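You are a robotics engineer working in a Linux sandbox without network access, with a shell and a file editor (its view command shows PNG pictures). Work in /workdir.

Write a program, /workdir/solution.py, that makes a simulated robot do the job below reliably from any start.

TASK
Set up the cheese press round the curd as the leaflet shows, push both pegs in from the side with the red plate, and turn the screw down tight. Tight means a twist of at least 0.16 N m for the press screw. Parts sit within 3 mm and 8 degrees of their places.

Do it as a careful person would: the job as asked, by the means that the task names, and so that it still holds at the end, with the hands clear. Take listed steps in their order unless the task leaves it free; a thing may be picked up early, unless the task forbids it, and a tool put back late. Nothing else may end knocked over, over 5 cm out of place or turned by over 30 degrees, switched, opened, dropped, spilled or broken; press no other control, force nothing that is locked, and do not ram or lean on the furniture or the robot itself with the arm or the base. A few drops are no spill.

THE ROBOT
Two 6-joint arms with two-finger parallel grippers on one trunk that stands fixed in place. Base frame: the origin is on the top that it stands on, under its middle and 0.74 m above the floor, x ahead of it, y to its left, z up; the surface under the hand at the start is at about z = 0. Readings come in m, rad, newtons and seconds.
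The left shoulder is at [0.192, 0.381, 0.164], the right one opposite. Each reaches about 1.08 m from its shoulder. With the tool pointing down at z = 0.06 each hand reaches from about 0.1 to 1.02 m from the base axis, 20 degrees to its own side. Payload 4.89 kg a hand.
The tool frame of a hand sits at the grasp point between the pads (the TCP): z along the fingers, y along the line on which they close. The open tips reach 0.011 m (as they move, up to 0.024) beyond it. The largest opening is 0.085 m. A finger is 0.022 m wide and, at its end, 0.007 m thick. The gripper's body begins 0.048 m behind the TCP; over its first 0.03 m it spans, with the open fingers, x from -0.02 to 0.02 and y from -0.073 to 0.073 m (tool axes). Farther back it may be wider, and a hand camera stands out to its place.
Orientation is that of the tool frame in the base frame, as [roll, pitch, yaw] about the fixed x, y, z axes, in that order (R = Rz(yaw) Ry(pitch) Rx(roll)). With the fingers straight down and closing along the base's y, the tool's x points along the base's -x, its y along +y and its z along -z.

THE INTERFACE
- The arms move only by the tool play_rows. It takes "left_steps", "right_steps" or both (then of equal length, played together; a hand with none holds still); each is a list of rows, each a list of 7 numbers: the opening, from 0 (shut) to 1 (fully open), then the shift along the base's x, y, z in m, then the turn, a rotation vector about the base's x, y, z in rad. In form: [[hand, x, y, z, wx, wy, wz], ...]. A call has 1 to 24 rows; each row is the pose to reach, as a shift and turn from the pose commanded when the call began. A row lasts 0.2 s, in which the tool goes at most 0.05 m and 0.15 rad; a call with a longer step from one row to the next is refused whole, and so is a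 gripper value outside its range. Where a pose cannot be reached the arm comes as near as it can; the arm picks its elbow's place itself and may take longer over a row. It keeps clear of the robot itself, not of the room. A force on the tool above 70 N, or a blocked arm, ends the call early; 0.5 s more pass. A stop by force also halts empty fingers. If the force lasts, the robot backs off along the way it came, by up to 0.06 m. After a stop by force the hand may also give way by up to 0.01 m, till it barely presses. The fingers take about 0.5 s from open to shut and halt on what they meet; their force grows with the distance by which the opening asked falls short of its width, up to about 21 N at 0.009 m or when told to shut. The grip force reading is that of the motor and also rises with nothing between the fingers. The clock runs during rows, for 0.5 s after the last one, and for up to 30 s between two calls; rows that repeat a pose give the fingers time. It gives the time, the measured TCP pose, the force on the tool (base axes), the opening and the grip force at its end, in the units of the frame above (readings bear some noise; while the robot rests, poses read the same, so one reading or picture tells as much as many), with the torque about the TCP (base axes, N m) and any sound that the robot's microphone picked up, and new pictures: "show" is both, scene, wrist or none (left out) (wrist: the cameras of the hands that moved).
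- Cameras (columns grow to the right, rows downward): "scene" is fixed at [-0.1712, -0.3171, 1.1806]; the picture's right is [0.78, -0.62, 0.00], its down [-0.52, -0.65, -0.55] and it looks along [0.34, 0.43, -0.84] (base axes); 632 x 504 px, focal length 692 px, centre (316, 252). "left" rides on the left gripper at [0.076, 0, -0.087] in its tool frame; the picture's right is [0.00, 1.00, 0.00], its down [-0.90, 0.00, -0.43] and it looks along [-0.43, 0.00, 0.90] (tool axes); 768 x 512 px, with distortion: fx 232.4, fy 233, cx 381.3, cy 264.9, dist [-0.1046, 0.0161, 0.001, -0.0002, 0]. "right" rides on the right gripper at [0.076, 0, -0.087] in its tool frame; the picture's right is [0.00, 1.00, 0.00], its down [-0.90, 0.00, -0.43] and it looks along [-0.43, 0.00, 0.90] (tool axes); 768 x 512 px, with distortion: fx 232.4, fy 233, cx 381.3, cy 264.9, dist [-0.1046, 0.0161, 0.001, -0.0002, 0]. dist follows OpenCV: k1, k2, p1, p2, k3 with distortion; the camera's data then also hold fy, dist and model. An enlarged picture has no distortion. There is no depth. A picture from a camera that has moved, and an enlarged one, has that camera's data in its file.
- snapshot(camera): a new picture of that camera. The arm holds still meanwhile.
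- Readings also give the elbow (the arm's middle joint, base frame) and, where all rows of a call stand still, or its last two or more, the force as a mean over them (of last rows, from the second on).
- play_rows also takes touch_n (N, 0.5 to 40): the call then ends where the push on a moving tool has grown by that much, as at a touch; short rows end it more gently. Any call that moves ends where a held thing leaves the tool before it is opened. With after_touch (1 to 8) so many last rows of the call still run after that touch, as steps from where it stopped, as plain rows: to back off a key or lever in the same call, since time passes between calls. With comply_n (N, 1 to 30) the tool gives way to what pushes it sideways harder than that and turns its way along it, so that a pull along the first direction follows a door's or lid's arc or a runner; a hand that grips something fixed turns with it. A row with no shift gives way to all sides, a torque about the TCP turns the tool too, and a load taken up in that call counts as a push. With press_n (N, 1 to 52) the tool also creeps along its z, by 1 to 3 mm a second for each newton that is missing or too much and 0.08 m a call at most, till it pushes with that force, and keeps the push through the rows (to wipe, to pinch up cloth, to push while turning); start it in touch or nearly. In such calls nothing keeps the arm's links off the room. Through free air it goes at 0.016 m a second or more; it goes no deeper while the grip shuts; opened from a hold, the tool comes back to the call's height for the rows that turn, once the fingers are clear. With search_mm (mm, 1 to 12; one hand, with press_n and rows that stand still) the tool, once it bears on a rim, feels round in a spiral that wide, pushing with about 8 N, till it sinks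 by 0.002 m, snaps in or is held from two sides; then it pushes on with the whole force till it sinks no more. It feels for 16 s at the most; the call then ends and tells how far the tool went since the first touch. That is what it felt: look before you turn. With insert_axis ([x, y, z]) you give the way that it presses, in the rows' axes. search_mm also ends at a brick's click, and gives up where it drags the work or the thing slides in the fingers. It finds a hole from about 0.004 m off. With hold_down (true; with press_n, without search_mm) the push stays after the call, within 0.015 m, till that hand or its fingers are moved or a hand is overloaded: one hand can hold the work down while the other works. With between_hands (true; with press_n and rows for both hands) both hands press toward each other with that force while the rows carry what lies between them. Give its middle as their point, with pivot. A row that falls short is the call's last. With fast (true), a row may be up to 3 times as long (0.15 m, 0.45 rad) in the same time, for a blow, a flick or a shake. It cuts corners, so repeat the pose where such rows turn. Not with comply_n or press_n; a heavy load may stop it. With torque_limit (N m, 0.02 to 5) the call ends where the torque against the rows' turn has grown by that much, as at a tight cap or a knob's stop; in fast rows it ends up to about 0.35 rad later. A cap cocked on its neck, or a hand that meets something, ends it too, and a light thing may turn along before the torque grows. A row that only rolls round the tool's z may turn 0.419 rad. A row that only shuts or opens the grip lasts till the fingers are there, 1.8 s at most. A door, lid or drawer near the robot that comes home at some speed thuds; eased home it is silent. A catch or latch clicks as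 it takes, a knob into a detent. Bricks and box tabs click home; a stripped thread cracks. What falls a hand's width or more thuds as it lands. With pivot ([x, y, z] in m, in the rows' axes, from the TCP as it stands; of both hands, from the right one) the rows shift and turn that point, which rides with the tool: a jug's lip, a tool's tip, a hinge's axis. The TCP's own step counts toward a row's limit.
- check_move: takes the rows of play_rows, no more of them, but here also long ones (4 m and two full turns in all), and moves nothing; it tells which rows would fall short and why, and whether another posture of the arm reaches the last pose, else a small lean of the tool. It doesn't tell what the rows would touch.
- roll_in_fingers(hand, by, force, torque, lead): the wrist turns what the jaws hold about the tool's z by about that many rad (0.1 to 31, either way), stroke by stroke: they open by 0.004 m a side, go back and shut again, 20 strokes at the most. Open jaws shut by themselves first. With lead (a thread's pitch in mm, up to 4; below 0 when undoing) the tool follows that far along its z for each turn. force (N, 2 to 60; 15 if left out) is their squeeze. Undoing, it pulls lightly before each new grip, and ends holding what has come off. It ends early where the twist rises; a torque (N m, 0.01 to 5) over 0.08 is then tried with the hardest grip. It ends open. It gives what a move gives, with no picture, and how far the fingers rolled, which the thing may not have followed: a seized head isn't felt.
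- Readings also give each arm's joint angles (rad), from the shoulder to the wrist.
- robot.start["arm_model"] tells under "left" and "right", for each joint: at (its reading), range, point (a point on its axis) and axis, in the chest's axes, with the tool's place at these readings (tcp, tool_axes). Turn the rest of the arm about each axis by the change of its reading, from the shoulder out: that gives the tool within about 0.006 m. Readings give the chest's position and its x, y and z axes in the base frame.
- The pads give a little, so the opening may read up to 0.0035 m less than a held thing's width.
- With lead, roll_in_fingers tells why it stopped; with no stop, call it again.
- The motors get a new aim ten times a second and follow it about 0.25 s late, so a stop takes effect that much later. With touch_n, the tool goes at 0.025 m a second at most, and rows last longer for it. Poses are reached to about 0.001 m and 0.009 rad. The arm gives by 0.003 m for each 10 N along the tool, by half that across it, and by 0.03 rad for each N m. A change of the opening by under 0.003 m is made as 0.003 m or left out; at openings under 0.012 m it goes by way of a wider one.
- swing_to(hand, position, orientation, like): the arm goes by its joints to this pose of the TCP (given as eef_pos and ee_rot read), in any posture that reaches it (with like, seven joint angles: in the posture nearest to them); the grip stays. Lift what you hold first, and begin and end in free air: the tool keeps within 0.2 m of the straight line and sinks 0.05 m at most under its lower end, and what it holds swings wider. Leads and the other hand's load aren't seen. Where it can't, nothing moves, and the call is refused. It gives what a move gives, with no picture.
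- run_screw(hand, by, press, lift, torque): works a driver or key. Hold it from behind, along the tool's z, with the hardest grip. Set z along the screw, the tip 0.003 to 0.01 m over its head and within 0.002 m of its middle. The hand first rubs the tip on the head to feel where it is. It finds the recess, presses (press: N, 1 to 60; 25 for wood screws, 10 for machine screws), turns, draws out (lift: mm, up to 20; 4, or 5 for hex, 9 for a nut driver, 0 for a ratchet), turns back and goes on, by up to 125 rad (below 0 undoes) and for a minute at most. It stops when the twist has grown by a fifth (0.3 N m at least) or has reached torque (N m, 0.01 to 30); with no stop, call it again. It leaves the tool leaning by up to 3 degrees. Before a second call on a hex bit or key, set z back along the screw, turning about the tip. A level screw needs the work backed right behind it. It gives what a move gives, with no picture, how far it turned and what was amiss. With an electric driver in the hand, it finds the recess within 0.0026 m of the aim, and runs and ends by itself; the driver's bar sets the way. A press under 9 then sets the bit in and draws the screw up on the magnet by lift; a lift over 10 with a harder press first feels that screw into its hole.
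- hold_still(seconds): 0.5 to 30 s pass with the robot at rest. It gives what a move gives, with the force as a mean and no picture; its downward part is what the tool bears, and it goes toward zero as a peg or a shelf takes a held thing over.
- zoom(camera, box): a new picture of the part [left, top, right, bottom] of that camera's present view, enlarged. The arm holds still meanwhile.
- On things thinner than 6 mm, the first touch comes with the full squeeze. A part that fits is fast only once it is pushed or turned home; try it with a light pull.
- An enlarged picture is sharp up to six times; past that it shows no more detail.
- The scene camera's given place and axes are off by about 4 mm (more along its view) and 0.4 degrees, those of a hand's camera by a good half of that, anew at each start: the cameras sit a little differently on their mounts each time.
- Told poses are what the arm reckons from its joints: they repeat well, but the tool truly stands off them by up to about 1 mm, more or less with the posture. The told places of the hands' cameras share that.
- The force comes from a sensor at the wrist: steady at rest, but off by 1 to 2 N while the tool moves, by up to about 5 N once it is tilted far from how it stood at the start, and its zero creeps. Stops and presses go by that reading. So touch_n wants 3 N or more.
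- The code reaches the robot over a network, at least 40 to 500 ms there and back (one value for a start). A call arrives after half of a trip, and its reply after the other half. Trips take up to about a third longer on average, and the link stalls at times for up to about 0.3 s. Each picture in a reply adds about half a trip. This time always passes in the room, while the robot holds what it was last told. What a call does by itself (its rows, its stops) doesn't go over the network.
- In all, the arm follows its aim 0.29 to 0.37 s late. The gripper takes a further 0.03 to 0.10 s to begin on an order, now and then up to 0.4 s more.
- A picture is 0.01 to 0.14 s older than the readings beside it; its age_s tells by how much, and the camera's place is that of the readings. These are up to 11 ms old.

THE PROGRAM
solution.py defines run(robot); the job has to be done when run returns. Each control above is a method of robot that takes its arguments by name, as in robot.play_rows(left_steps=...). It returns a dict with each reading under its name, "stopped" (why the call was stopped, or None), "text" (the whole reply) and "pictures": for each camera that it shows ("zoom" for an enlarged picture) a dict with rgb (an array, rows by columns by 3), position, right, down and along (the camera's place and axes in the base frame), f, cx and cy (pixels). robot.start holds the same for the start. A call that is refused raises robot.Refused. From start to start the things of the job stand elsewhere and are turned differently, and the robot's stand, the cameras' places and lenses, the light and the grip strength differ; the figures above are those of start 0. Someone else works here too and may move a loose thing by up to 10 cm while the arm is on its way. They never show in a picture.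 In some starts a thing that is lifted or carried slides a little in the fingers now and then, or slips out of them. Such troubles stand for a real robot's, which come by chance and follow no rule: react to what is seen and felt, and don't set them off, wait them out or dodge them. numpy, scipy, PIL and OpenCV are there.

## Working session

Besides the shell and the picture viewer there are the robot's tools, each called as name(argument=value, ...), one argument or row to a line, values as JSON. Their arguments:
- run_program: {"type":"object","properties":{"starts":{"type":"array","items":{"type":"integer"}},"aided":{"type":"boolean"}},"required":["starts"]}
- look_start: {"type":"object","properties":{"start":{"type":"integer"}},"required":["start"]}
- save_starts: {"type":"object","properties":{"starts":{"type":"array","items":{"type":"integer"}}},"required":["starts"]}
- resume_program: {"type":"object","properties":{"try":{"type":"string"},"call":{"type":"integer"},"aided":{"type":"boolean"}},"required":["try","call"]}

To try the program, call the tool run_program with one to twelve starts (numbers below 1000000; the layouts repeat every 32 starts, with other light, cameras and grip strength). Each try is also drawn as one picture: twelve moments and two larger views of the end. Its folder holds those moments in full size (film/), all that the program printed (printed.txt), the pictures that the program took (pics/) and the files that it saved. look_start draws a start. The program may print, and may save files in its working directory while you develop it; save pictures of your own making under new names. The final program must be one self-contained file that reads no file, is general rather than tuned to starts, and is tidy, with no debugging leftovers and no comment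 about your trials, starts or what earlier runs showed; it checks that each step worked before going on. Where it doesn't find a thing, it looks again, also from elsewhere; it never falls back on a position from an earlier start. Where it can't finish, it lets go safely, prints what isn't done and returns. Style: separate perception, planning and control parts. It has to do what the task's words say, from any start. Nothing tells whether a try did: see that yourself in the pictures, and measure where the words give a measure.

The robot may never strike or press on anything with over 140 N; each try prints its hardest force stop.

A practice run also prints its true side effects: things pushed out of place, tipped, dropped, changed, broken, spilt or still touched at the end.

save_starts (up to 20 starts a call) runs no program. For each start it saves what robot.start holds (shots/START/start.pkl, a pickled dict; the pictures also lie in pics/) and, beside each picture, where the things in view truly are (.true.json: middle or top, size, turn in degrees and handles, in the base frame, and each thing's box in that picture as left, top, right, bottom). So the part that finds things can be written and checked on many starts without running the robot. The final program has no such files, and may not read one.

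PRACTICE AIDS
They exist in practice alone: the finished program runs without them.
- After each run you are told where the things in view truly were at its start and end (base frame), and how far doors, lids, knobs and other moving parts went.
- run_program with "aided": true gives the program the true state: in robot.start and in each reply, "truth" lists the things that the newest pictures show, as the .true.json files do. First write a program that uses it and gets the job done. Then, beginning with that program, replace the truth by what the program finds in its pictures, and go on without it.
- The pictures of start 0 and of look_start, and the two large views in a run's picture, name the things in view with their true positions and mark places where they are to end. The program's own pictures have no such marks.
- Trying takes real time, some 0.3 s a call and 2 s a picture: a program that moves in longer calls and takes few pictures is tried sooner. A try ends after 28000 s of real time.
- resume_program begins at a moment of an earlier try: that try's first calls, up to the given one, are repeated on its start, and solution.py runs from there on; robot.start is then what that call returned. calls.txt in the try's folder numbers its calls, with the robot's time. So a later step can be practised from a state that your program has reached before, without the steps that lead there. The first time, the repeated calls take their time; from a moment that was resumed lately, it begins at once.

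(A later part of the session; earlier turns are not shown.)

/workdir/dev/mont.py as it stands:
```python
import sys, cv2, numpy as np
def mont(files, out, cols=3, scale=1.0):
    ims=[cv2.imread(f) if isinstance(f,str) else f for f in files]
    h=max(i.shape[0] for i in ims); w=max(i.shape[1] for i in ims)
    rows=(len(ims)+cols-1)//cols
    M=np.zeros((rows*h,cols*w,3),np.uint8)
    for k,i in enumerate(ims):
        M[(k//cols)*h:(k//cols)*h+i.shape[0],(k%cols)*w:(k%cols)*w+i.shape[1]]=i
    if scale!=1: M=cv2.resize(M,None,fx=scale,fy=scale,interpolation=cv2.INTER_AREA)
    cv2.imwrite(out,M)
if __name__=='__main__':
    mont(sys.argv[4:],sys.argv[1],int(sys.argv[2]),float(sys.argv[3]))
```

View /tmp/e053.png

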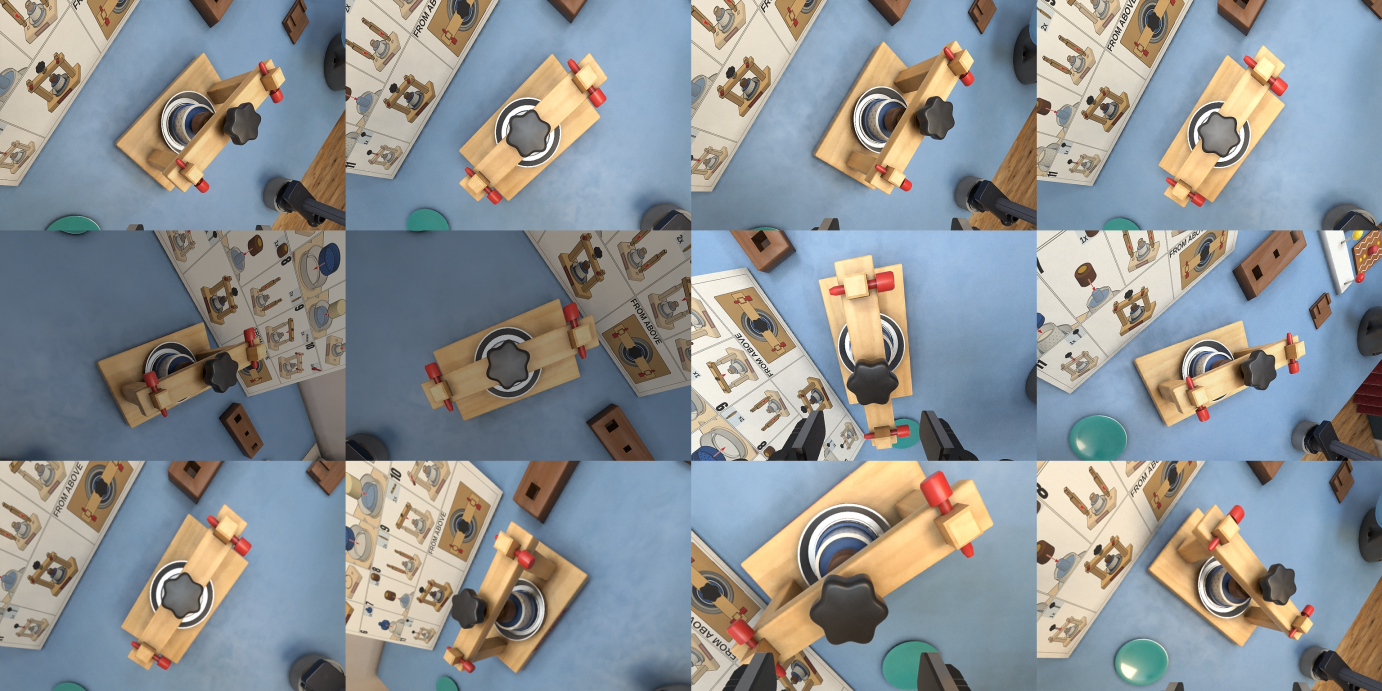

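run_program(
  starts=[160,161,163,165,168,171,174,179],
)

```text
start 160: the program ran to its end; ended at 1361 s after 618 calls; force stops 0; side effects: none; picture: runs/054_start160/film.png
truly, at the start (base frame, m): cheese press base middle [0.361, 0.31, 0.021], turned -93.0 degrees; press post middle [0.243, 0.046, 0.096], turned -158.0 degrees; locking peg middle [0.264, 0.142, 0.006], turned 11.0 degrees; press post middle [0.145, 0.092, 0.096], turned -155.0 degrees; locking peg middle [0.14, -0.036, 0.006], turned 98.0 degrees; whey dish middle [0.188, 0.529, 0.012], turned 19.0 degrees; drainer middle [0.226, 0.714, 0.009], turned 7.0 degrees; round curd middle [0.515, 0.611, 0.018], turned -93.0 degrees; mould hoop middle [0.42, 0.503, 0.026], turned 135.0 degrees; follower middle [0.118, 0.295, 0.017], turned 111.0 degrees; pressure block middle [0.095, 0.189, 0.013], turned -154.0 degrees; cross beam middle [0.249, 0.319, 0.015], turned -90.0 degrees; press screw middle [0.516, 0.08, 0.016], turned 165.0 degrees; post holder middle [0.445, 0.06, 0.017], turned -90.0 degrees; gingerbread man middle [0.46, -0.145, 0.045], turned -90.0 degrees; yellow lollipop middle [0.355, -0.157, 0.037], turned -90.0 degrees
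truly, at the end (base frame, m): cheese press base middle [0.361, 0.31, 0.021], turned -93.0 degrees; press post middle [0.356, 0.222, 0.107], turned 87.0 degrees; locking peg middle [0.351, 0.222, 0.182], turned -92.0 degrees; press post middle [0.366, 0.398, 0.107], turned -93.0 degrees; locking peg middle [0.361, 0.398, 0.182], turned -94.0 degrees; whey dish middle [0.361, 0.309, 0.048], turned -44.0 degrees; drainer middle [0.36, 0.31, 0.049], turned -71.0 degrees; round curd middle [0.36, 0.31, 0.063], turned -127.0 degrees; mould hoop middle [0.361, 0.31, 0.071], turned 103.0 degrees; follower middle [0.361, 0.311, 0.097], turned 138.0 degrees; pressure block middle [0.361, 0.312, 0.115], turned -172.0 degrees; cross beam middle [0.361, 0.31, 0.169], turned -93.0 degrees; press screw middle [0.361, 0.31, 0.173], turned 171.0 degrees; curd saucer middle [0.41, 0.635, 0.004], turned -90.0 degrees; garden board middle [0.38, -0.515, 0.011], turned -90.0 degrees; leaflet middle [0.618, -0.515, 0.133], turned -90.0 degrees
the press is set up, pegged and tight

start 161: the program ran to its end; ended at 1095 s after 535 calls; force stops 0; side effects: none; picture: runs/054_start161/film.png
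truly, at the start (base frame, m): cheese press base middle [0.376, 0.031, 0.021], turned 15.0 degrees; press post middle [0.315, -0.121, 0.096], turned -19.0 degrees; locking peg middle [0.396, -0.112, 0.006], turned -137.0 degrees; press post middle [0.265, -0.248, 0.096], turned -39.0 degrees; locking peg middle [0.534, -0.378, 0.006], turned -99.0 degrees; whey dish middle [0.236, 0.225, 0.012], turned -92.0 degrees; drainer middle [0.222, 0.345, 0.009], turned 94.0 degrees; round curd middle [0.31, 0.347, 0.018], turned -177.0 degrees; mould hoop middle [0.383, 0.191, 0.026], turned -150.0 degrees; follower middle [0.119, -0.179, 0.017], turned -117.0 degrees; pressure block middle [0.185, -0.372, 0.013], turned -91.0 degrees; cross beam middle [0.164, 0.021, 0.015], turned -106.0 degrees; press screw middle [0.358, -0.301, 0.016], turned 150.0 degrees; leaflet middle [0.629, 0.057, 0.133], turned -90.0 degrees; gingerbread man middle [0.46, -0.445, 0.045], turned -90.0 degrees; door gable middle [0.475, -0.575, 0.059], turned -90.0 degrees
truly, at the end (base frame, m): cheese press base middle [0.376, 0.031, 0.021], turned 15.0 degrees; press post middle [0.291, 0.008, 0.107], turned 15.0 degrees; locking peg middle [0.463, 0.049, 0.182], turned 15.0 degrees; press post middle [0.462, 0.053, 0.107], turned 15.0 degrees; locking peg middle [0.293, 0.005, 0.182], turned 15.0 degrees; whey dish middle [0.376, 0.031, 0.048], turned -91.0 degrees; drainer middle [0.377, 0.031, 0.049], turned -176.0 degrees; round curd middle [0.377, 0.03, 0.063], turned 51.0 degrees; mould hoop middle [0.377, 0.031, 0.071], turned -165.0 degrees; follower middle [0.377, 0.031, 0.097], turned -116.0 degrees; pressure block middle [0.377, 0.031, 0.115], turned -31.0 degrees; cross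 beam middle [0.377, 0.031, 0.169], turned -165.0 degrees; press screw middle [0.377, 0.031, 0.173], turned -156.0 degrees; door gable middle [0.475, -0.575, 0.059], turned -90.0 degrees; side wall middle [0.375, -0.575, 0.038], turned -90.0 degrees; garden board middle [0.38, -0.815, 0.011], turned -90.0 degrees
the press is set up, pegged and tight

start 163: the program ran to its end; ended at 1299 s after 577 calls; force stops 0; side effects: none; picture: runs/054_start163/film.png
truly, at the start (base frame, m): cheese press base middle [0.362, 0.306, 0.021], turned -88.0 degrees; press post middle [0.083, -0.067, 0.096], turned -154.0 degrees; locking peg middle [0.556, -0.041, 0.006], turned -53.0 degrees; press post middle [0.477, 0.369, 0.096], turned -69.0 degrees; locking peg middle [0.214, 0.15, 0.006], turned -59.0 degrees; whey dish middle [0.262, 0.543, 0.012], turned -87.0 degrees; drainer middle [0.144, 0.682, 0.009], turned -149.0 degrees; round curd middle [0.315, 0.67, 0.018], turned -103.0 degrees; mould hoop middle [0.392, 0.51, 0.026], turned 113.0 degrees; follower middle [0.155, 0.266, 0.017], turned 77.0 degrees; pressure block middle [0.332, 0.085, 0.013], turned -179.0 degrees; cross beam middle [0.239, 0.333, 0.015], turned -86.0 degrees; press screw middle [0.248, 0.065, 0.016], turned -95.0 degrees; yellow lollipop middle [0.355, -0.157, 0.037], turned -90.0 degrees; post holder middle [0.445, 0.06, 0.017], turned -90.0 degrees; red lollipop middle [0.27, -0.133, 0.037], turned -90.0 degrees
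truly, at the end (base frame, m): cheese press base middle [0.362, 0.306, 0.021], turned -88.0 degrees; press post middle [0.365, 0.217, 0.107], turned -88.0 degrees; locking peg middle [0.355, 0.393, 0.182], turned -88.0 degrees; press post middle [0.358, 0.394, 0.107], turned 92.0 degrees; locking peg middle [0.362, 0.217, 0.182], turned -88.0 degrees; whey dish middle [0.362, 0.306, 0.048], turned -144.0 degrees; drainer middle [0.362, 0.306, 0.049], turned 108.0 degrees; round curd middle [0.362, 0.306, 0.063], turned -161.0 degrees; mould hoop middle [0.362, 0.306, 0.071], turned 86.0 degrees; follower middle [0.362, 0.305, 0.097], turned 109.0 degrees; pressure block middle [0.362, 0.306, 0.115], turned -147.0 degrees; cross beam middle [0.362, 0.306, 0.169], turned -88.0 degrees; press screw middle [0.362, 0.306, 0.173], turned 23.0 degrees; curd saucer middle [0.41, 0.635, 0.004], turned -90.0 degrees; garden board middle [0.38, -0.515, 0.011], turned -90.0 degrees; leaflet middle [0.618, -0.515, 0.133], turned -90.0 degrees
the press is set up, pegged and tight

start 165: the program ran to its end; ended at 1412 s after 612 calls; force stops 0; side effects: none; picture: runs/054_start165/film.png
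truly, at the start (base frame, m): cheese press base middle [0.414, -0.1, 0.021], turned -76.0 degrees; press post middle [0.27, -0.286, 0.096], turned -3.0 degrees; locking peg middle [0.35, -0.289, 0.006], turned -54.0 degrees; press post middle [0.296, -0.365, 0.096], turned 148.0 degrees; whey dish middle [0.2, 0.11, 0.012], turned 130.0 degrees; drainer middle [0.116, 0.274, 0.009], turned 72.0 degrees; round curd middle [0.316, 0.297, 0.018], turned -81.0 degrees; mould hoop middle [0.437, 0.11, 0.026], turned -111.0 degrees; follower middle [0.253, -0.193, 0.017], turned 13.0 degrees; pressure block middle [0.567, -0.377, 0.013], turned -171.0 degrees; cross beam middle [0.118, -0.111, 0.015], turned 100.0 degrees; press screw middle [0.568, -0.478, 0.016], turned -170.0 degrees; leaflet middle [0.619, -0.045, 0.133], turned -90.0 degrees; gingerbread man middle [0.46, -0.545, 0.045], turned -90.0 degrees; yellow lollipop middle [0.355, -0.557, 0.037], turned -90.0 degrees; door gable middle [0.475, -0.675, 0.059], turned -90.0 degrees
truly, at the end (base frame, m): cheese press base middle [0.414, -0.1, 0.021], turned -76.0 degrees; press post middle [0.392, -0.014, 0.107], turned 104.0 degrees; locking peg middle [0.431, -0.186, 0.182], turned -76.0 degrees; press post middle [0.435, -0.185, 0.107], turned -76.0 degrees; locking peg middle [0.389, -0.015, 0.182], turned -76.0 degrees; whey dish middle [0.414, -0.099, 0.048], turned 145.0 degrees; drainer middle [0.413, -0.099, 0.049], turned -18.0 degrees; round curd middle [0.414, -0.099, 0.063], turned -127.0 degrees; mould hoop middle [0.413, -0.099, 0.071], turned -127.0 degrees; follower middle [0.414, -0.1, 0.097], turned 12.0 degrees; pressure block middle [0.414, -0.1, 0.115], turned -127.0 degrees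; cross beam middle [0.414, -0.099, 0.169], turned 104.0 degrees; press screw middle [0.414, -0.099, 0.173], turned -161.0 degrees; door gable middle [0.475, -0.675, 0.059], turned -90.0 degrees; side wall middle [0.375, -0.675, 0.038], turned -90.0 degrees; yellow lollipop middle [0.355, -0.557, 0.037], turned -90.0 degrees
truly, parts that move: hall door turns from 0 (shut) to 100 (open) degrees: 69 at the start, 69 to 69 on the way, 69 at the end
trouble: the left arm found no free route
trouble: the left arm stopped short of the peg
trouble: the left arm stopped short of the peg
trouble: the left arm could not go all the way
trouble: the left arm could not go all the way
trouble: the left arm could not go all the way
trouble: the left arm could not go all the way
the press is set up, pegged and tight

start 168: the program ran to its end; ended at 1535 s after 699 calls; force stops 0; side effects: none; picture: runs/054_start168/film.png
truly, at the start (base frame, m): cheese press base middle [0.345, -0.071, 0.021], turned -88.0 degrees; press post middle [0.328, -0.471, 0.096], turned 142.0 degrees; locking peg middle [0.215, -0.218, 0.006], turned 2.0 degrees; press post middle [0.397, -0.467, 0.096], turned 11.0 degrees; locking peg middle [0.352, -0.393, 0.006], turned -64.0 degrees; whey dish middle [0.256, 0.198, 0.012], turned 44.0 degrees; drainer middle [0.122, -0.066, 0.009], turned 84.0 degrees; round curd middle [0.564, 0.254, 0.018], turned 53.0 degrees; mould hoop middle [0.312, 0.377, 0.026], turned -74.0 degrees; follower middle [0.133, -0.181, 0.017], turned -95.0 degrees; pressure block middle [0.231, -0.295, 0.013], turned 77.0 degrees; cross beam middle [0.236, -0.012, 0.015], turned -90.0 degrees; press screw middle [0.582, -0.382, 0.016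], turned 144.0 degrees; leaflet middle [0.599, -0.077, 0.133], turned -89.0 degrees; gingerbread man middle [0.46, -0.545, 0.045], turned -90.0 degrees; yellow lollipop middle [0.355, -0.557, 0.037], turned -90.0 degrees
truly, at the end (base frame, m): cheese press base middle [0.345, -0.071, 0.021], turned -88.0 degrees; press post middle [0.348, -0.158, 0.107], turned -89.0 degrees; locking peg middle [0.344, -0.159, 0.182], turned -88.0 degrees; press post middle [0.343, 0.018, 0.107], turned 91.0 degrees; locking peg middle [0.34, 0.017, 0.182], turned -88.0 degrees; whey dish middle [0.346, -0.07, 0.048], turned 15.0 degrees; drainer middle [0.346, -0.07, 0.049], turned 56.0 degrees; round curd middle [0.346, -0.07, 0.063], turned 9.0 degrees; mould hoop middle [0.345, -0.07, 0.071], turned -148.0 degrees; follower middle [0.345, -0.07, 0.097], turned -108.0 degrees; pressure block middle [0.345, -0.071, 0.115], turned 109.0 degrees; cross beam middle [0.346, -0.07, 0.169], turned -88.0 degrees; press screw middle [0.346, -0.07, 0.173], turned 115.0 degrees; door gable middle [0.475, -0.675, 0.059], turned -90.0 degrees; side wall middle [0.375, -0.675, 0.038], turned -90.0 degrees; yellow lollipop middle [0.355, -0.557, 0.037], turned -90.0 degrees
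truly, parts that move: hall door turns from 0 (shut) to 100 (open) degrees: 69 at the start, 69 to 69 on the way, 69 at the end
trouble: the curd is not where it was seen
trouble: the screw would not go into its place
the press is set up, pegged and tight

start 171: the program ran to its end; ended at 1209 s after 562 calls; force stops 0; side effects: none; picture: runs/054_start171/film.png
truly, at the start (base frame, m): cheese press base middle [0.379, 0.006, 0.021], turned -87.0 degrees; press post middle [0.597, -0.195, 0.096], turned 55.0 degrees; locking peg middle [0.334, -0.168, 0.006], turned 30.0 degrees; press post middle [0.518, -0.251, 0.096], turned -2.0 degrees; locking peg middle [0.172, -0.354, 0.006], turned 21.0 degrees; whey dish middle [0.228, 0.267, 0.012], turned 82.0 degrees; drainer middle [0.209, 0.448, 0.009], turned 161.0 degrees; round curd middle [0.368, 0.247, 0.018], turned 173.0 degrees; mould hoop middle [0.454, 0.202, 0.026], turned -12.0 degrees; follower middle [0.117, -0.114, 0.017], turned -76.0 degrees; pressure block middle [0.347, -0.267, 0.013], turned 120.0 degrees; cross beam middle [0.234, 0.016, 0.015], turned -70.0 degrees; press screw middle [0.245, -0.252, 0.016], turned 168.0 degrees; leaflet middle [0.619, 0.055, 0.133], turned -90.0 degrees; post holder middle [0.445, -0.24, 0.017], turned -90.0 degrees; gingerbread man middle [0.46, -0.445, 0.045], turned -90.0 degrees
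truly, at the end (base frame, m): cheese press base middle [0.379, 0.006, 0.021], turned -87.0 degrees; press post middle [0.374, 0.094, 0.107], turned -87.0 degrees; locking peg middle [0.38, -0.083, 0.182], turned -87.0 degrees; press post middle [0.383, -0.083, 0.107], turned 93.0 degrees; locking peg middle [0.371, 0.093, 0.182], turned -87.0 degrees; whey dish middle [0.379, 0.005, 0.048], turned 71.0 degrees; drainer middle [0.379, 0.005, 0.049], turned 87.0 degrees; round curd middle [0.379, 0.006, 0.063], turned 146.0 degrees; mould hoop middle [0.379, 0.005, 0.071], turned -39.0 degrees; follower middle [0.379, 0.006, 0.097], turned -43.0 degrees; pressure block middle [0.379, 0.005, 0.115], turned 138.0 degrees; cross beam middle [0.379, 0.006, 0.169], turned -87.0 degrees; press screw middle [0.379, 0.006, 0.173], turned 162.0 degrees; door gable middle [0.475, -0.575, 0.059], turned -90.0 degrees; side wall middle [0.375, -0.575, 0.038], turned -90.0 degrees; garden board middle [0.38, -0.815, 0.011], turned -90.0 degrees
trouble: the left arm could not go all the way
the press is set up, pegged and tight

start 174: the program ran to its end; ended at 1235 s after 550 calls; force stops 0; side effects: none; picture: runs/054_start174/film.png
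truly, at the start (base frame, m): cheese press base middle [0.337, 0.225, 0.021], turned -87.0 degrees; press post middle [0.466, 0.157, 0.096], turned 36.0 degrees; locking peg middle [0.34, -0.135, 0.006], turned 83.0 degrees; press post middle [0.365, 0.045, 0.096], turned -63.0 degrees; locking peg middle [0.553, -0.17, 0.006], turned -63.0 degrees; whey dish middle [0.248, 0.421, 0.012], turned -89.0 degrees; drainer middle [0.276, 0.573, 0.009], turned 68.0 degrees; round curd middle [0.55, 0.586, 0.018], turned -52.0 degrees; mould hoop middle [0.448, 0.413, 0.026], turned 99.0 degrees; follower middle [0.268, 0.041, 0.017], turned 97.0 degrees; pressure block middle [0.126, 0.028, 0.013], turned 142.0 degrees; cross beam middle [0.123, 0.174, 0.015], turned 44.0 degrees; press screw middle [0.293, -0.038, 0.016], turned -82.0 degrees; post holder middle [0.445, -0.04, 0.017], turned -90.0 degrees; peg rest middle [0.26, -0.14, 0.007], turned -90.0 degrees; red lollipop middle [0.27, -0.233, 0.037], turned -90.0 degrees
truly, at the end (base frame, m): cheese press base middle [0.337, 0.225, 0.021], turned -87.0 degrees; press post middle [0.341, 0.137, 0.107], turned 93.0 degrees; locking peg middle [0.337, 0.137, 0.182], turned -87.0 degrees; press post middle [0.334, 0.313, 0.107], turned 92.0 degrees; locking peg middle [0.33, 0.312, 0.182], turned -88.0 degrees; whey dish middle [0.337, 0.225, 0.048], turned -145.0 degrees; drainer middle [0.337, 0.225, 0.049], turned -4.0 degrees; mould hoop middle [0.337, 0.225, 0.071], turned 72.0 degrees; follower middle [0.337, 0.225, 0.097], turned 130.0 degrees; pressure block middle [0.337, 0.225, 0.115], turned -171.0 degrees; cross beam middle [0.337, 0.225, 0.169], turned 92.0 degrees; press screw middle [0.337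, 0.225, 0.173], turned 24.0 degrees; garden board middle [0.38, -0.615, 0.011], turned -90.0 degrees; leaflet middle [0.618, -0.615, 0.133], turned -90.0 degrees; curd saucer middle [0.41, 0.535, 0.004], turned -90.0 degrees; sugar stick middle [0.224, -0.615, 0.015], turned 0.0 degrees
the press is set up, pegged and tight

start 179: the program ran to its end; ended at 1396 s after 591 calls; force stops 0; side effects: none; picture: runs/054_start179/film.png
truly, at the start (base frame, m): cheese press base middle [0.347, 0.226, 0.021], turned -160.0 degrees; press post middle [0.595, -0.034, 0.096], turned -48.0 degrees; locking peg middle [0.522, 0.025, 0.006], turned 27.0 degrees; press post middle [0.586, -0.119, 0.096], turned 144.0 degrees; locking peg middle [0.124, -0.12, 0.006], turned 161.0 degrees; whey dish middle [0.247, 0.447, 0.012], turned -56.0 degrees; drainer middle [0.123, 0.623, 0.009], turned -98.0 degrees; round curd middle [0.395, 0.643, 0.018], turned 44.0 degrees; mould hoop middle [0.412, 0.426, 0.026], turned -26.0 degrees; follower middle [0.288, 0.053, 0.017], turned 43.0 degrees; pressure block middle [0.142, -0.017, 0.013], turned -118.0 degrees; cross beam middle [0.161, 0.18, 0.015], turned 91.0 degrees; press screw middle [0.353, -0.071, 0.016], turned 164.0 degrees; post holder middle [0.445, -0.04, 0.017], turned -90.0 degrees; leaflet middle [0.614, 0.286, 0.133], turned -93.0 degrees; gingerbread man middle [0.46, -0.245, 0.045], turned -90.0 degrees
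truly, at the end (base frame, m): cheese press base middle [0.347, 0.226, 0.021], turned -161.0 degrees; press post middle [0.265, 0.196, 0.107], turned 19.0 degrees; locking peg middle [0.263, 0.2, 0.182], turned 20.0 degrees; press post middle [0.431, 0.255, 0.107], turned -161.0 degrees; locking peg middle [0.429, 0.258, 0.182], turned -161.0 degrees; whey dish middle [0.348, 0.225, 0.048], turned -97.0 degrees; drainer middle [0.349, 0.226, 0.049], turned 147.0 degrees; round curd middle [0.349, 0.226, 0.063], turned -27.0 degrees; mould hoop middle [0.348, 0.226, 0.071], turned -67.0 degrees; follower middle [0.348, 0.226, 0.097], turned 78.0 degrees; pressure block middle [0.348, 0.226, 0.115], turned -64.0 degrees; cross beam middle [0.348, 0.226, 0.169], turned -161.0 degrees; press screw middle [0.348, 0.226, 0.173], turned 173.0 degrees; garden board middle [0.38, -0.615, 0.011], turned -90.0 degrees; leaflet middle [0.618, -0.615, 0.133], turned -90.0 degrees; curd saucer middle [0.41, 0.535, 0.004], turned -90.0 degrees
trouble: the peg slipped out of the left hand
the press is set up, pegged and tight
```

```bash
cd /workdir; f=""; for s in 160 161 163 165 168 171 174 179; do f="$f $(ls runs/054_start$s/pics/*.png | tail -5 | head -3)"; done; python dev/mont.py /tmp/e054.png 6 0.36 $f; grep -n "could not go all the way\|stopped short\|found no free route\|would not go into" src/*.py
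```

```text
src/60_arm.py:125:                    raise OutOfReach(f"the {self.name} arm could not go all the way")
src/60_arm.py:174:            raise OutOfReach(f"the {self.name} arm found no free route")
src/80_skills.py:40:               else OutOfReach(f"the {arm.name} arm stopped short of the {thing.kind}"))
src/80_skills.py:191:        raise Trouble(f"the {thing.kind} would not go into its place", place.T[:3, 3])
```

View /tmp/e054.png

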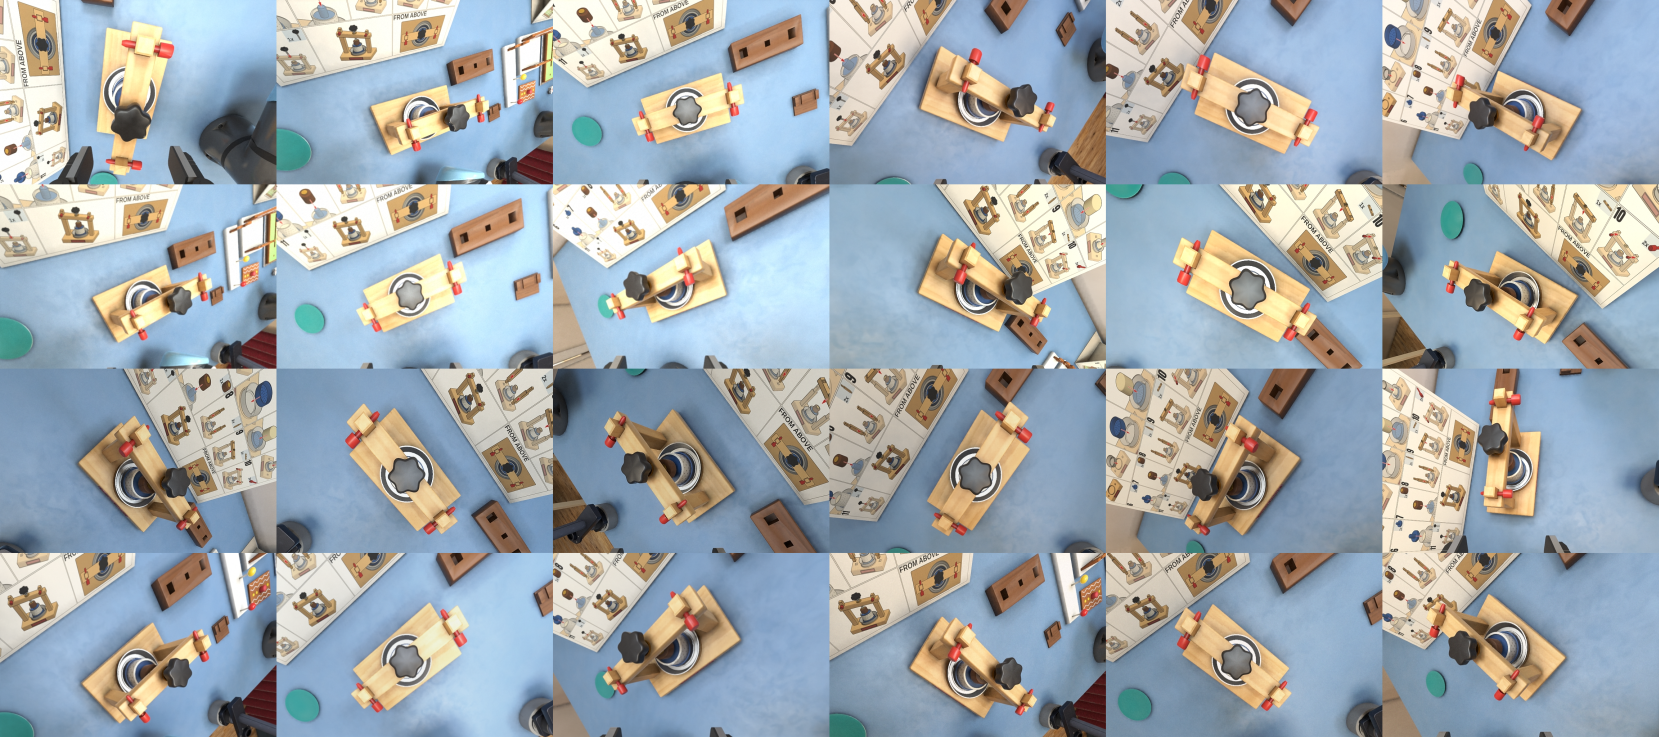

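```bash
cd /workdir && cat src/90_main.py && sed -n 95,200p src/60_arm.py
```

```text
# ======================================================================================
# The job
# ======================================================================================

# Errors that perception or planning may run into in a state of the table that they were not made for.
UNFORESEEN = (ArithmeticError, AttributeError, LookupError, StopIteration, TypeError, ValueError, cv2.error)


class Job:
    """Works through the leaflet, always doing what the state of the press calls for next."""

    # The setbacks put up with for each part; a pose that the robot would not take counts for a third.
    PATIENCE = 10

    def __init__(self, rig):
        self.rig, self.scene = rig, rig.scene
        self.transfer, self.failed, self.doubtful = None, [], []
        self.setbacks, self.slips, self.pushes, self.calibrations = Counter(), Counter(), Counter(), Counter()
        self.explored = self.tight = False

    def remaining(self):
        """What is still to be done, in words."""
        todo = [f"the {part.kind} is not fitted" for part in self.scene.parts[1:] if not part.fitted]
        todo += ["a peg is not pushed home" for _ in self.loose_pegs(2.2 * MM)]
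        return todo if self.tight else todo + ["the screw is not tight"]

    def loose_pegs(self, gap):
        return [peg for peg in self.scene.of_kind("peg")
                if peg.fitted and all(supports_of(self.scene, "peg", peg.side)) and peg_gap(self.scene, peg) > gap]

    def carry_out(self):
        while self.remaining() or self.doubtful:
            try:
                self.recover()
                self.step()
            except Trouble as trouble:
                self.note(trouble)
            except UNFORESEEN as error:
                where = self.scene.base.middle if self.explored else None
                self.note(Trouble(f"a step could not be worked out: {error!r}", where))

    def count_setback(self, reason, weight=1.0):
        kind = next_kind(self.scene)
        self.setbacks[kind] += weight
        if self.setbacks[kind] > self.PATIENCE * max(KIT.count(kind), 1):
            raise Unfinished(reason)

    def note(self, trouble):
        """Books a trouble. A slip comes by chance, so it tells against a transfer only when it keeps happening."""
        print(f"trouble: {trouble}")
        self.count_setback(str(trouble), 1 / 3 if isinstance(trouble, OutOfReach) else 1)
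        if self.transfer:
            self.slips[self.transfer.thing] += isinstance(trouble, Slipped)
            if self.slips[self.transfer.thing] > 2 or not isinstance(trouble, Slipped):
                self.failed.append(self.transfer)
        if trouble.where is not None and self.explored:
            self.doubtful.append(trouble.where)

    def recover(self):
        """After a trouble: frees the hands, then looks again where there is doubt."""
        transfer, self.transfer = self.transfer, None
        worth_a_retry = transfer and transfer.place.side is not None and sum(t is transfer for t in self.failed) < 2
        for arm in self.rig.arms:
            if transfer or self.doubtful:
                arm.withdraw()
            if arm.load and worth_a_retry and not self.doubtful:
                self.transfer = transfer
                measure_load(arm, [look_at_load(arm)])
                deliver(arm, place_of(self.scene, transfer.thing.kind, transfer.place.side))
                self.transfer = None
            elif arm.load:
                self.doubtful.append(set_aside(arm))
        while self.doubtful:
            look_again(self.rig, self.doubtful.pop())

    def step(self):
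        """Does the next thing: a peg that stands out comes before further parts, and tightening comes last."""
        scene, kind = self.scene, next_kind(self.scene)
        pegs = [peg for peg in self.loose_pegs(1.6 * MM if self.tight else 1.2 * MM) if self.pushes[peg] < 5]
        if any(seat(scene, part) for part in scene.loose() if part.kind == kind):
            return
        if not self.explored:
            explore(self.rig)
            self.explored = True
        elif pegs:
            self.pushes[pegs[0]] += 1
            self.tight &= peg_gap(scene, pegs[0]) < 0.008
            push_home(self.rig, pegs[0])
        elif kind:
            self.fetch(kind)
        elif not self.tight:
            tighten(self.rig)
            self.tight = True
            self.doubtful.append(scene.fitted("beam").middle)
        elif self.remaining():
            raise Unfinished("a peg would not go in further")

    def fetch(self, kind):
        """Makes one transfer towards fitting a part of this kind."""
        for arm in self.rig.arms:
            if not arm.camera.calibrated and self.calibrations[arm] < 2 and arm.can_face(self.scene.base.middle):
                self.calibrations[arm] += 1
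                calibrate(arm)
        if not any(part.kind == kind for part in self.scene.loose()):
            search_table(self.rig, [])
        parts = [part for part in self.scene.loose() if part.kind == kind]
        if not parts:
            raise Unfinished(f"the {kind} was not found")
        for self.scene.trim in (0.0, 5 * MM):
            self.transfer = transfer = plan_step(self.rig, kind, self.failed)
            if transfer:
                break
        else:
            cornered = next((part for part in parts if shove_clear(self.rig, part)), parts[0])
            raise Trouble(f"no way was found to take the {kind} where it lay", cornered.middle)
        if transfer.place.side is None:
            self.count_setback(f"moving things about did not help with the {kind}")
        transfer.arm.other.park(transfer.parking)
        take(transfer.arm, transfer.thing, transfer.grasp, transfer.tool)
        deliver(transfer.arm, transfer.place)
        if kind == "peg" and transfer.thing.fitted:
            check_peg(transfer.arm, transfer.thing)
        if kind == "screw" and transfer.thing.fitted:
            self.doubtful.append(self.scene.fitted("beam").middle)
        self.transfer = None

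    def leave(self):
        """Puts down whatever is still held and takes both hands clear."""
        for arm in self.rig.arms:
            with suppress(Trouble, *UNFORESEEN):
                arm.withdraw()
                if arm.load:
                    set_aside(arm)
        for arm in self.rig.arms:
            with suppress(Trouble, *UNFORESEEN):
                arm.park()


def run(robot):
    job = Job(Rig(robot))
    try:
        job.carry_out()
    except (Trouble, Unfinished) as reason:
        print(f"giving up: {reason}")
    job.leave()
    print("not done: " + "; ".join(job.remaining()) if job.remaining() else "the press is set up, pegged and tight")
    def follow(self, legs, speed=1.0, **options):
        """Goes along legs of closely spaced poses, pausing at their ends; tells whether a touch ended it."""
        rows, last = [], self.aim
        for leg in legs:
            poses = [T for A, B in zip([last] + list(leg), leg) for T in line(A, B, 0.005 * speed, 0.02 * speed)]
            for T, after in zip(poses, poses[1:]):
                if (distance(last, after) > 0.044 * speed
                        or np.linalg.norm(rotvec_between(last, after)) > 0.135 * min(2 * speed, 1)):
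                    rows.append(T)
                    last = T
            last = poses[-1]
            rows += [last, last]
        while rows:
            count = next(n for n in range(min(len(rows), 24), 0, -1)
                         if all(np.linalg.norm(rotvec_between(self.aim, T)) < 2.8 for T in rows[:n]))
            way, rows = [self.aim] + rows[:count], rows[count:]
            stopped = self.play(way[1:], **options)
            unsteady = stopped and "left the tool" in stopped
            if unsteady:
                self.grip(self.opening)
            if self.load and self.empty:
                raise self.lost()
            if stopped and "as much as was asked" in stopped:
                return True
            if unsteady:
                raise Trouble(f"the {self.name} hand's grip was unsteady")
            if stopped:
                where = self.tool[:3, 3]
                self.retrace(way)
                if stopped == "fell short":
                    raise OutOfReach(f"the {self.name} arm could not go all the way")
                raise Trouble(f"the {self.name} arm was stopped: {stopped}", where)
        return False

    def retrace(self, way):
        """Goes a few centimetres back along a way on which the arm was stopped."""
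        way = way[:1] + [T for A, B in zip(way, way[1:]) for T in line(A, B, 0.01, 0.05)]
        reached = int(np.argmin([distance(T, self.aim) + 0.1 * np.linalg.norm(rotvec_between(T, self.aim)) for T in way]))
        back = way[max(reached - 5, 0):reached + 1][::-1]
        self.play((line(self.aim, back[0], 0.02, 0.1) + back[1:])[:24])

    def go(self, T, speed=1.0, **options):
        return self.follow([[T]], speed, **options)

    def lost(self):
        """Notes that the load has left the hand."""
        thing, where = self.load.thing, apply(self.tool @ self.load.T, self.load.thing.body.middle)
        thing.held, self.load = False, None
        return Slipped(f"the {thing.kind} slipped out of the {self.name} hand", where)

    def grip(self, opening):
        """Sets the opening and waits for the fingers; a soft thing that gives way may end a call early."""
        self.opening = opening
        for _ in range(3):
            if not self.play([self.aim] * 3):
                break

    def route_to(self, T):
        q, mover = self.kinematics.solve(T), self.mover(self.gap, self.load)
        return mover.route(self.joints, q) if mover.room(q)[0] > -2 * MM else None

    def travel(self, T, speed=1.0):
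        """Goes to a pose by a free route; tells whether it got there."""
        legs = self.route_to(T)
        if legs is not None:
            legs = [list(self.kinematics.chain(leg)["tool"][1:]) for leg in legs] or [[T]]
            legs[-1][-1] = T
            with suppress(OutOfReach):
                if self.load and not self.load_astray and len(legs) > 1:
                    self.follow(legs[:-1], speed)
                    legs = legs[-1:]
                    if self.load_astray:
                        raise Trouble(f"the {self.load.thing.kind} has shifted in the hand")
                self.follow(legs, speed)
                return True
        return False

    def move_to(self, T, speed=1.0):
        if not self.travel(T, speed):
            raise OutOfReach(f"the {self.name} arm found no free route")

    @contextmanager
    def heading_for(self, T):
        """If within this the arm does not get where it should, the pose is noted as one to avoid."""
        try:
            yield
        except OutOfReach:
            self.missed.append(T)
            raise

    def withdraw(self):
        """Backs the hand out of a tight spot, the way that gains most room without touching anything."""
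        ways = [Z, -self.aim[:3, 2]] + ([(self.aim @ self.load.T)[:3, 2]] if self.load and self.load.thing.kind == "peg" else [])
        lines = slide(np.array([self.aim] * len(ways)), np.array(ways), np.linspace(0, STANDOFF, 11))
        rooms = self.mover(self.gap, self.load).room(self.kinematics.solve(lines.reshape(-1, 4, 4))).reshape(len(ways), -1)
        merit = np.where(np.cumprod(rooms > min(rooms[0, 0], 0) - 2.5 * MM, 1), np.minimum(rooms, 0.02), -1.0)
        merit += 0.05 * np.minimum(rooms.min(1, keepdims=True), 0)
        way, step = np.unravel_index(np.argmax(merit), merit.shape)
        if step:
            with suppress(OutOfReach):
                self.go(lines[way, step], 0.12, touch_n=10)

    def raised_at(self, pans):
        """A raised posture at the first of these pans that the arm can swing to, or None: a post may bar its shoulder."""
        mover = Mover(self.rig.scene, self.kinematics, self.gap, self.load)
        for pan, (far, high) in itertools.product(pans, ((0.33, 0.42), (0.2, 0.45))):
```

```bash
cd /workdir && head -5 runs/054_start165/calls.txt | cut -c1-300; grep -n -i "short\|stopped\|refus\|block" runs/054_start165/calls.txt | cut -c1-260 | head -50
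```

```text
1 0.1 s zoom
2 0.2 s zoom
3 5.4 s play_rows
4 6.9 s play_rows
5 6.9 s zoom
```

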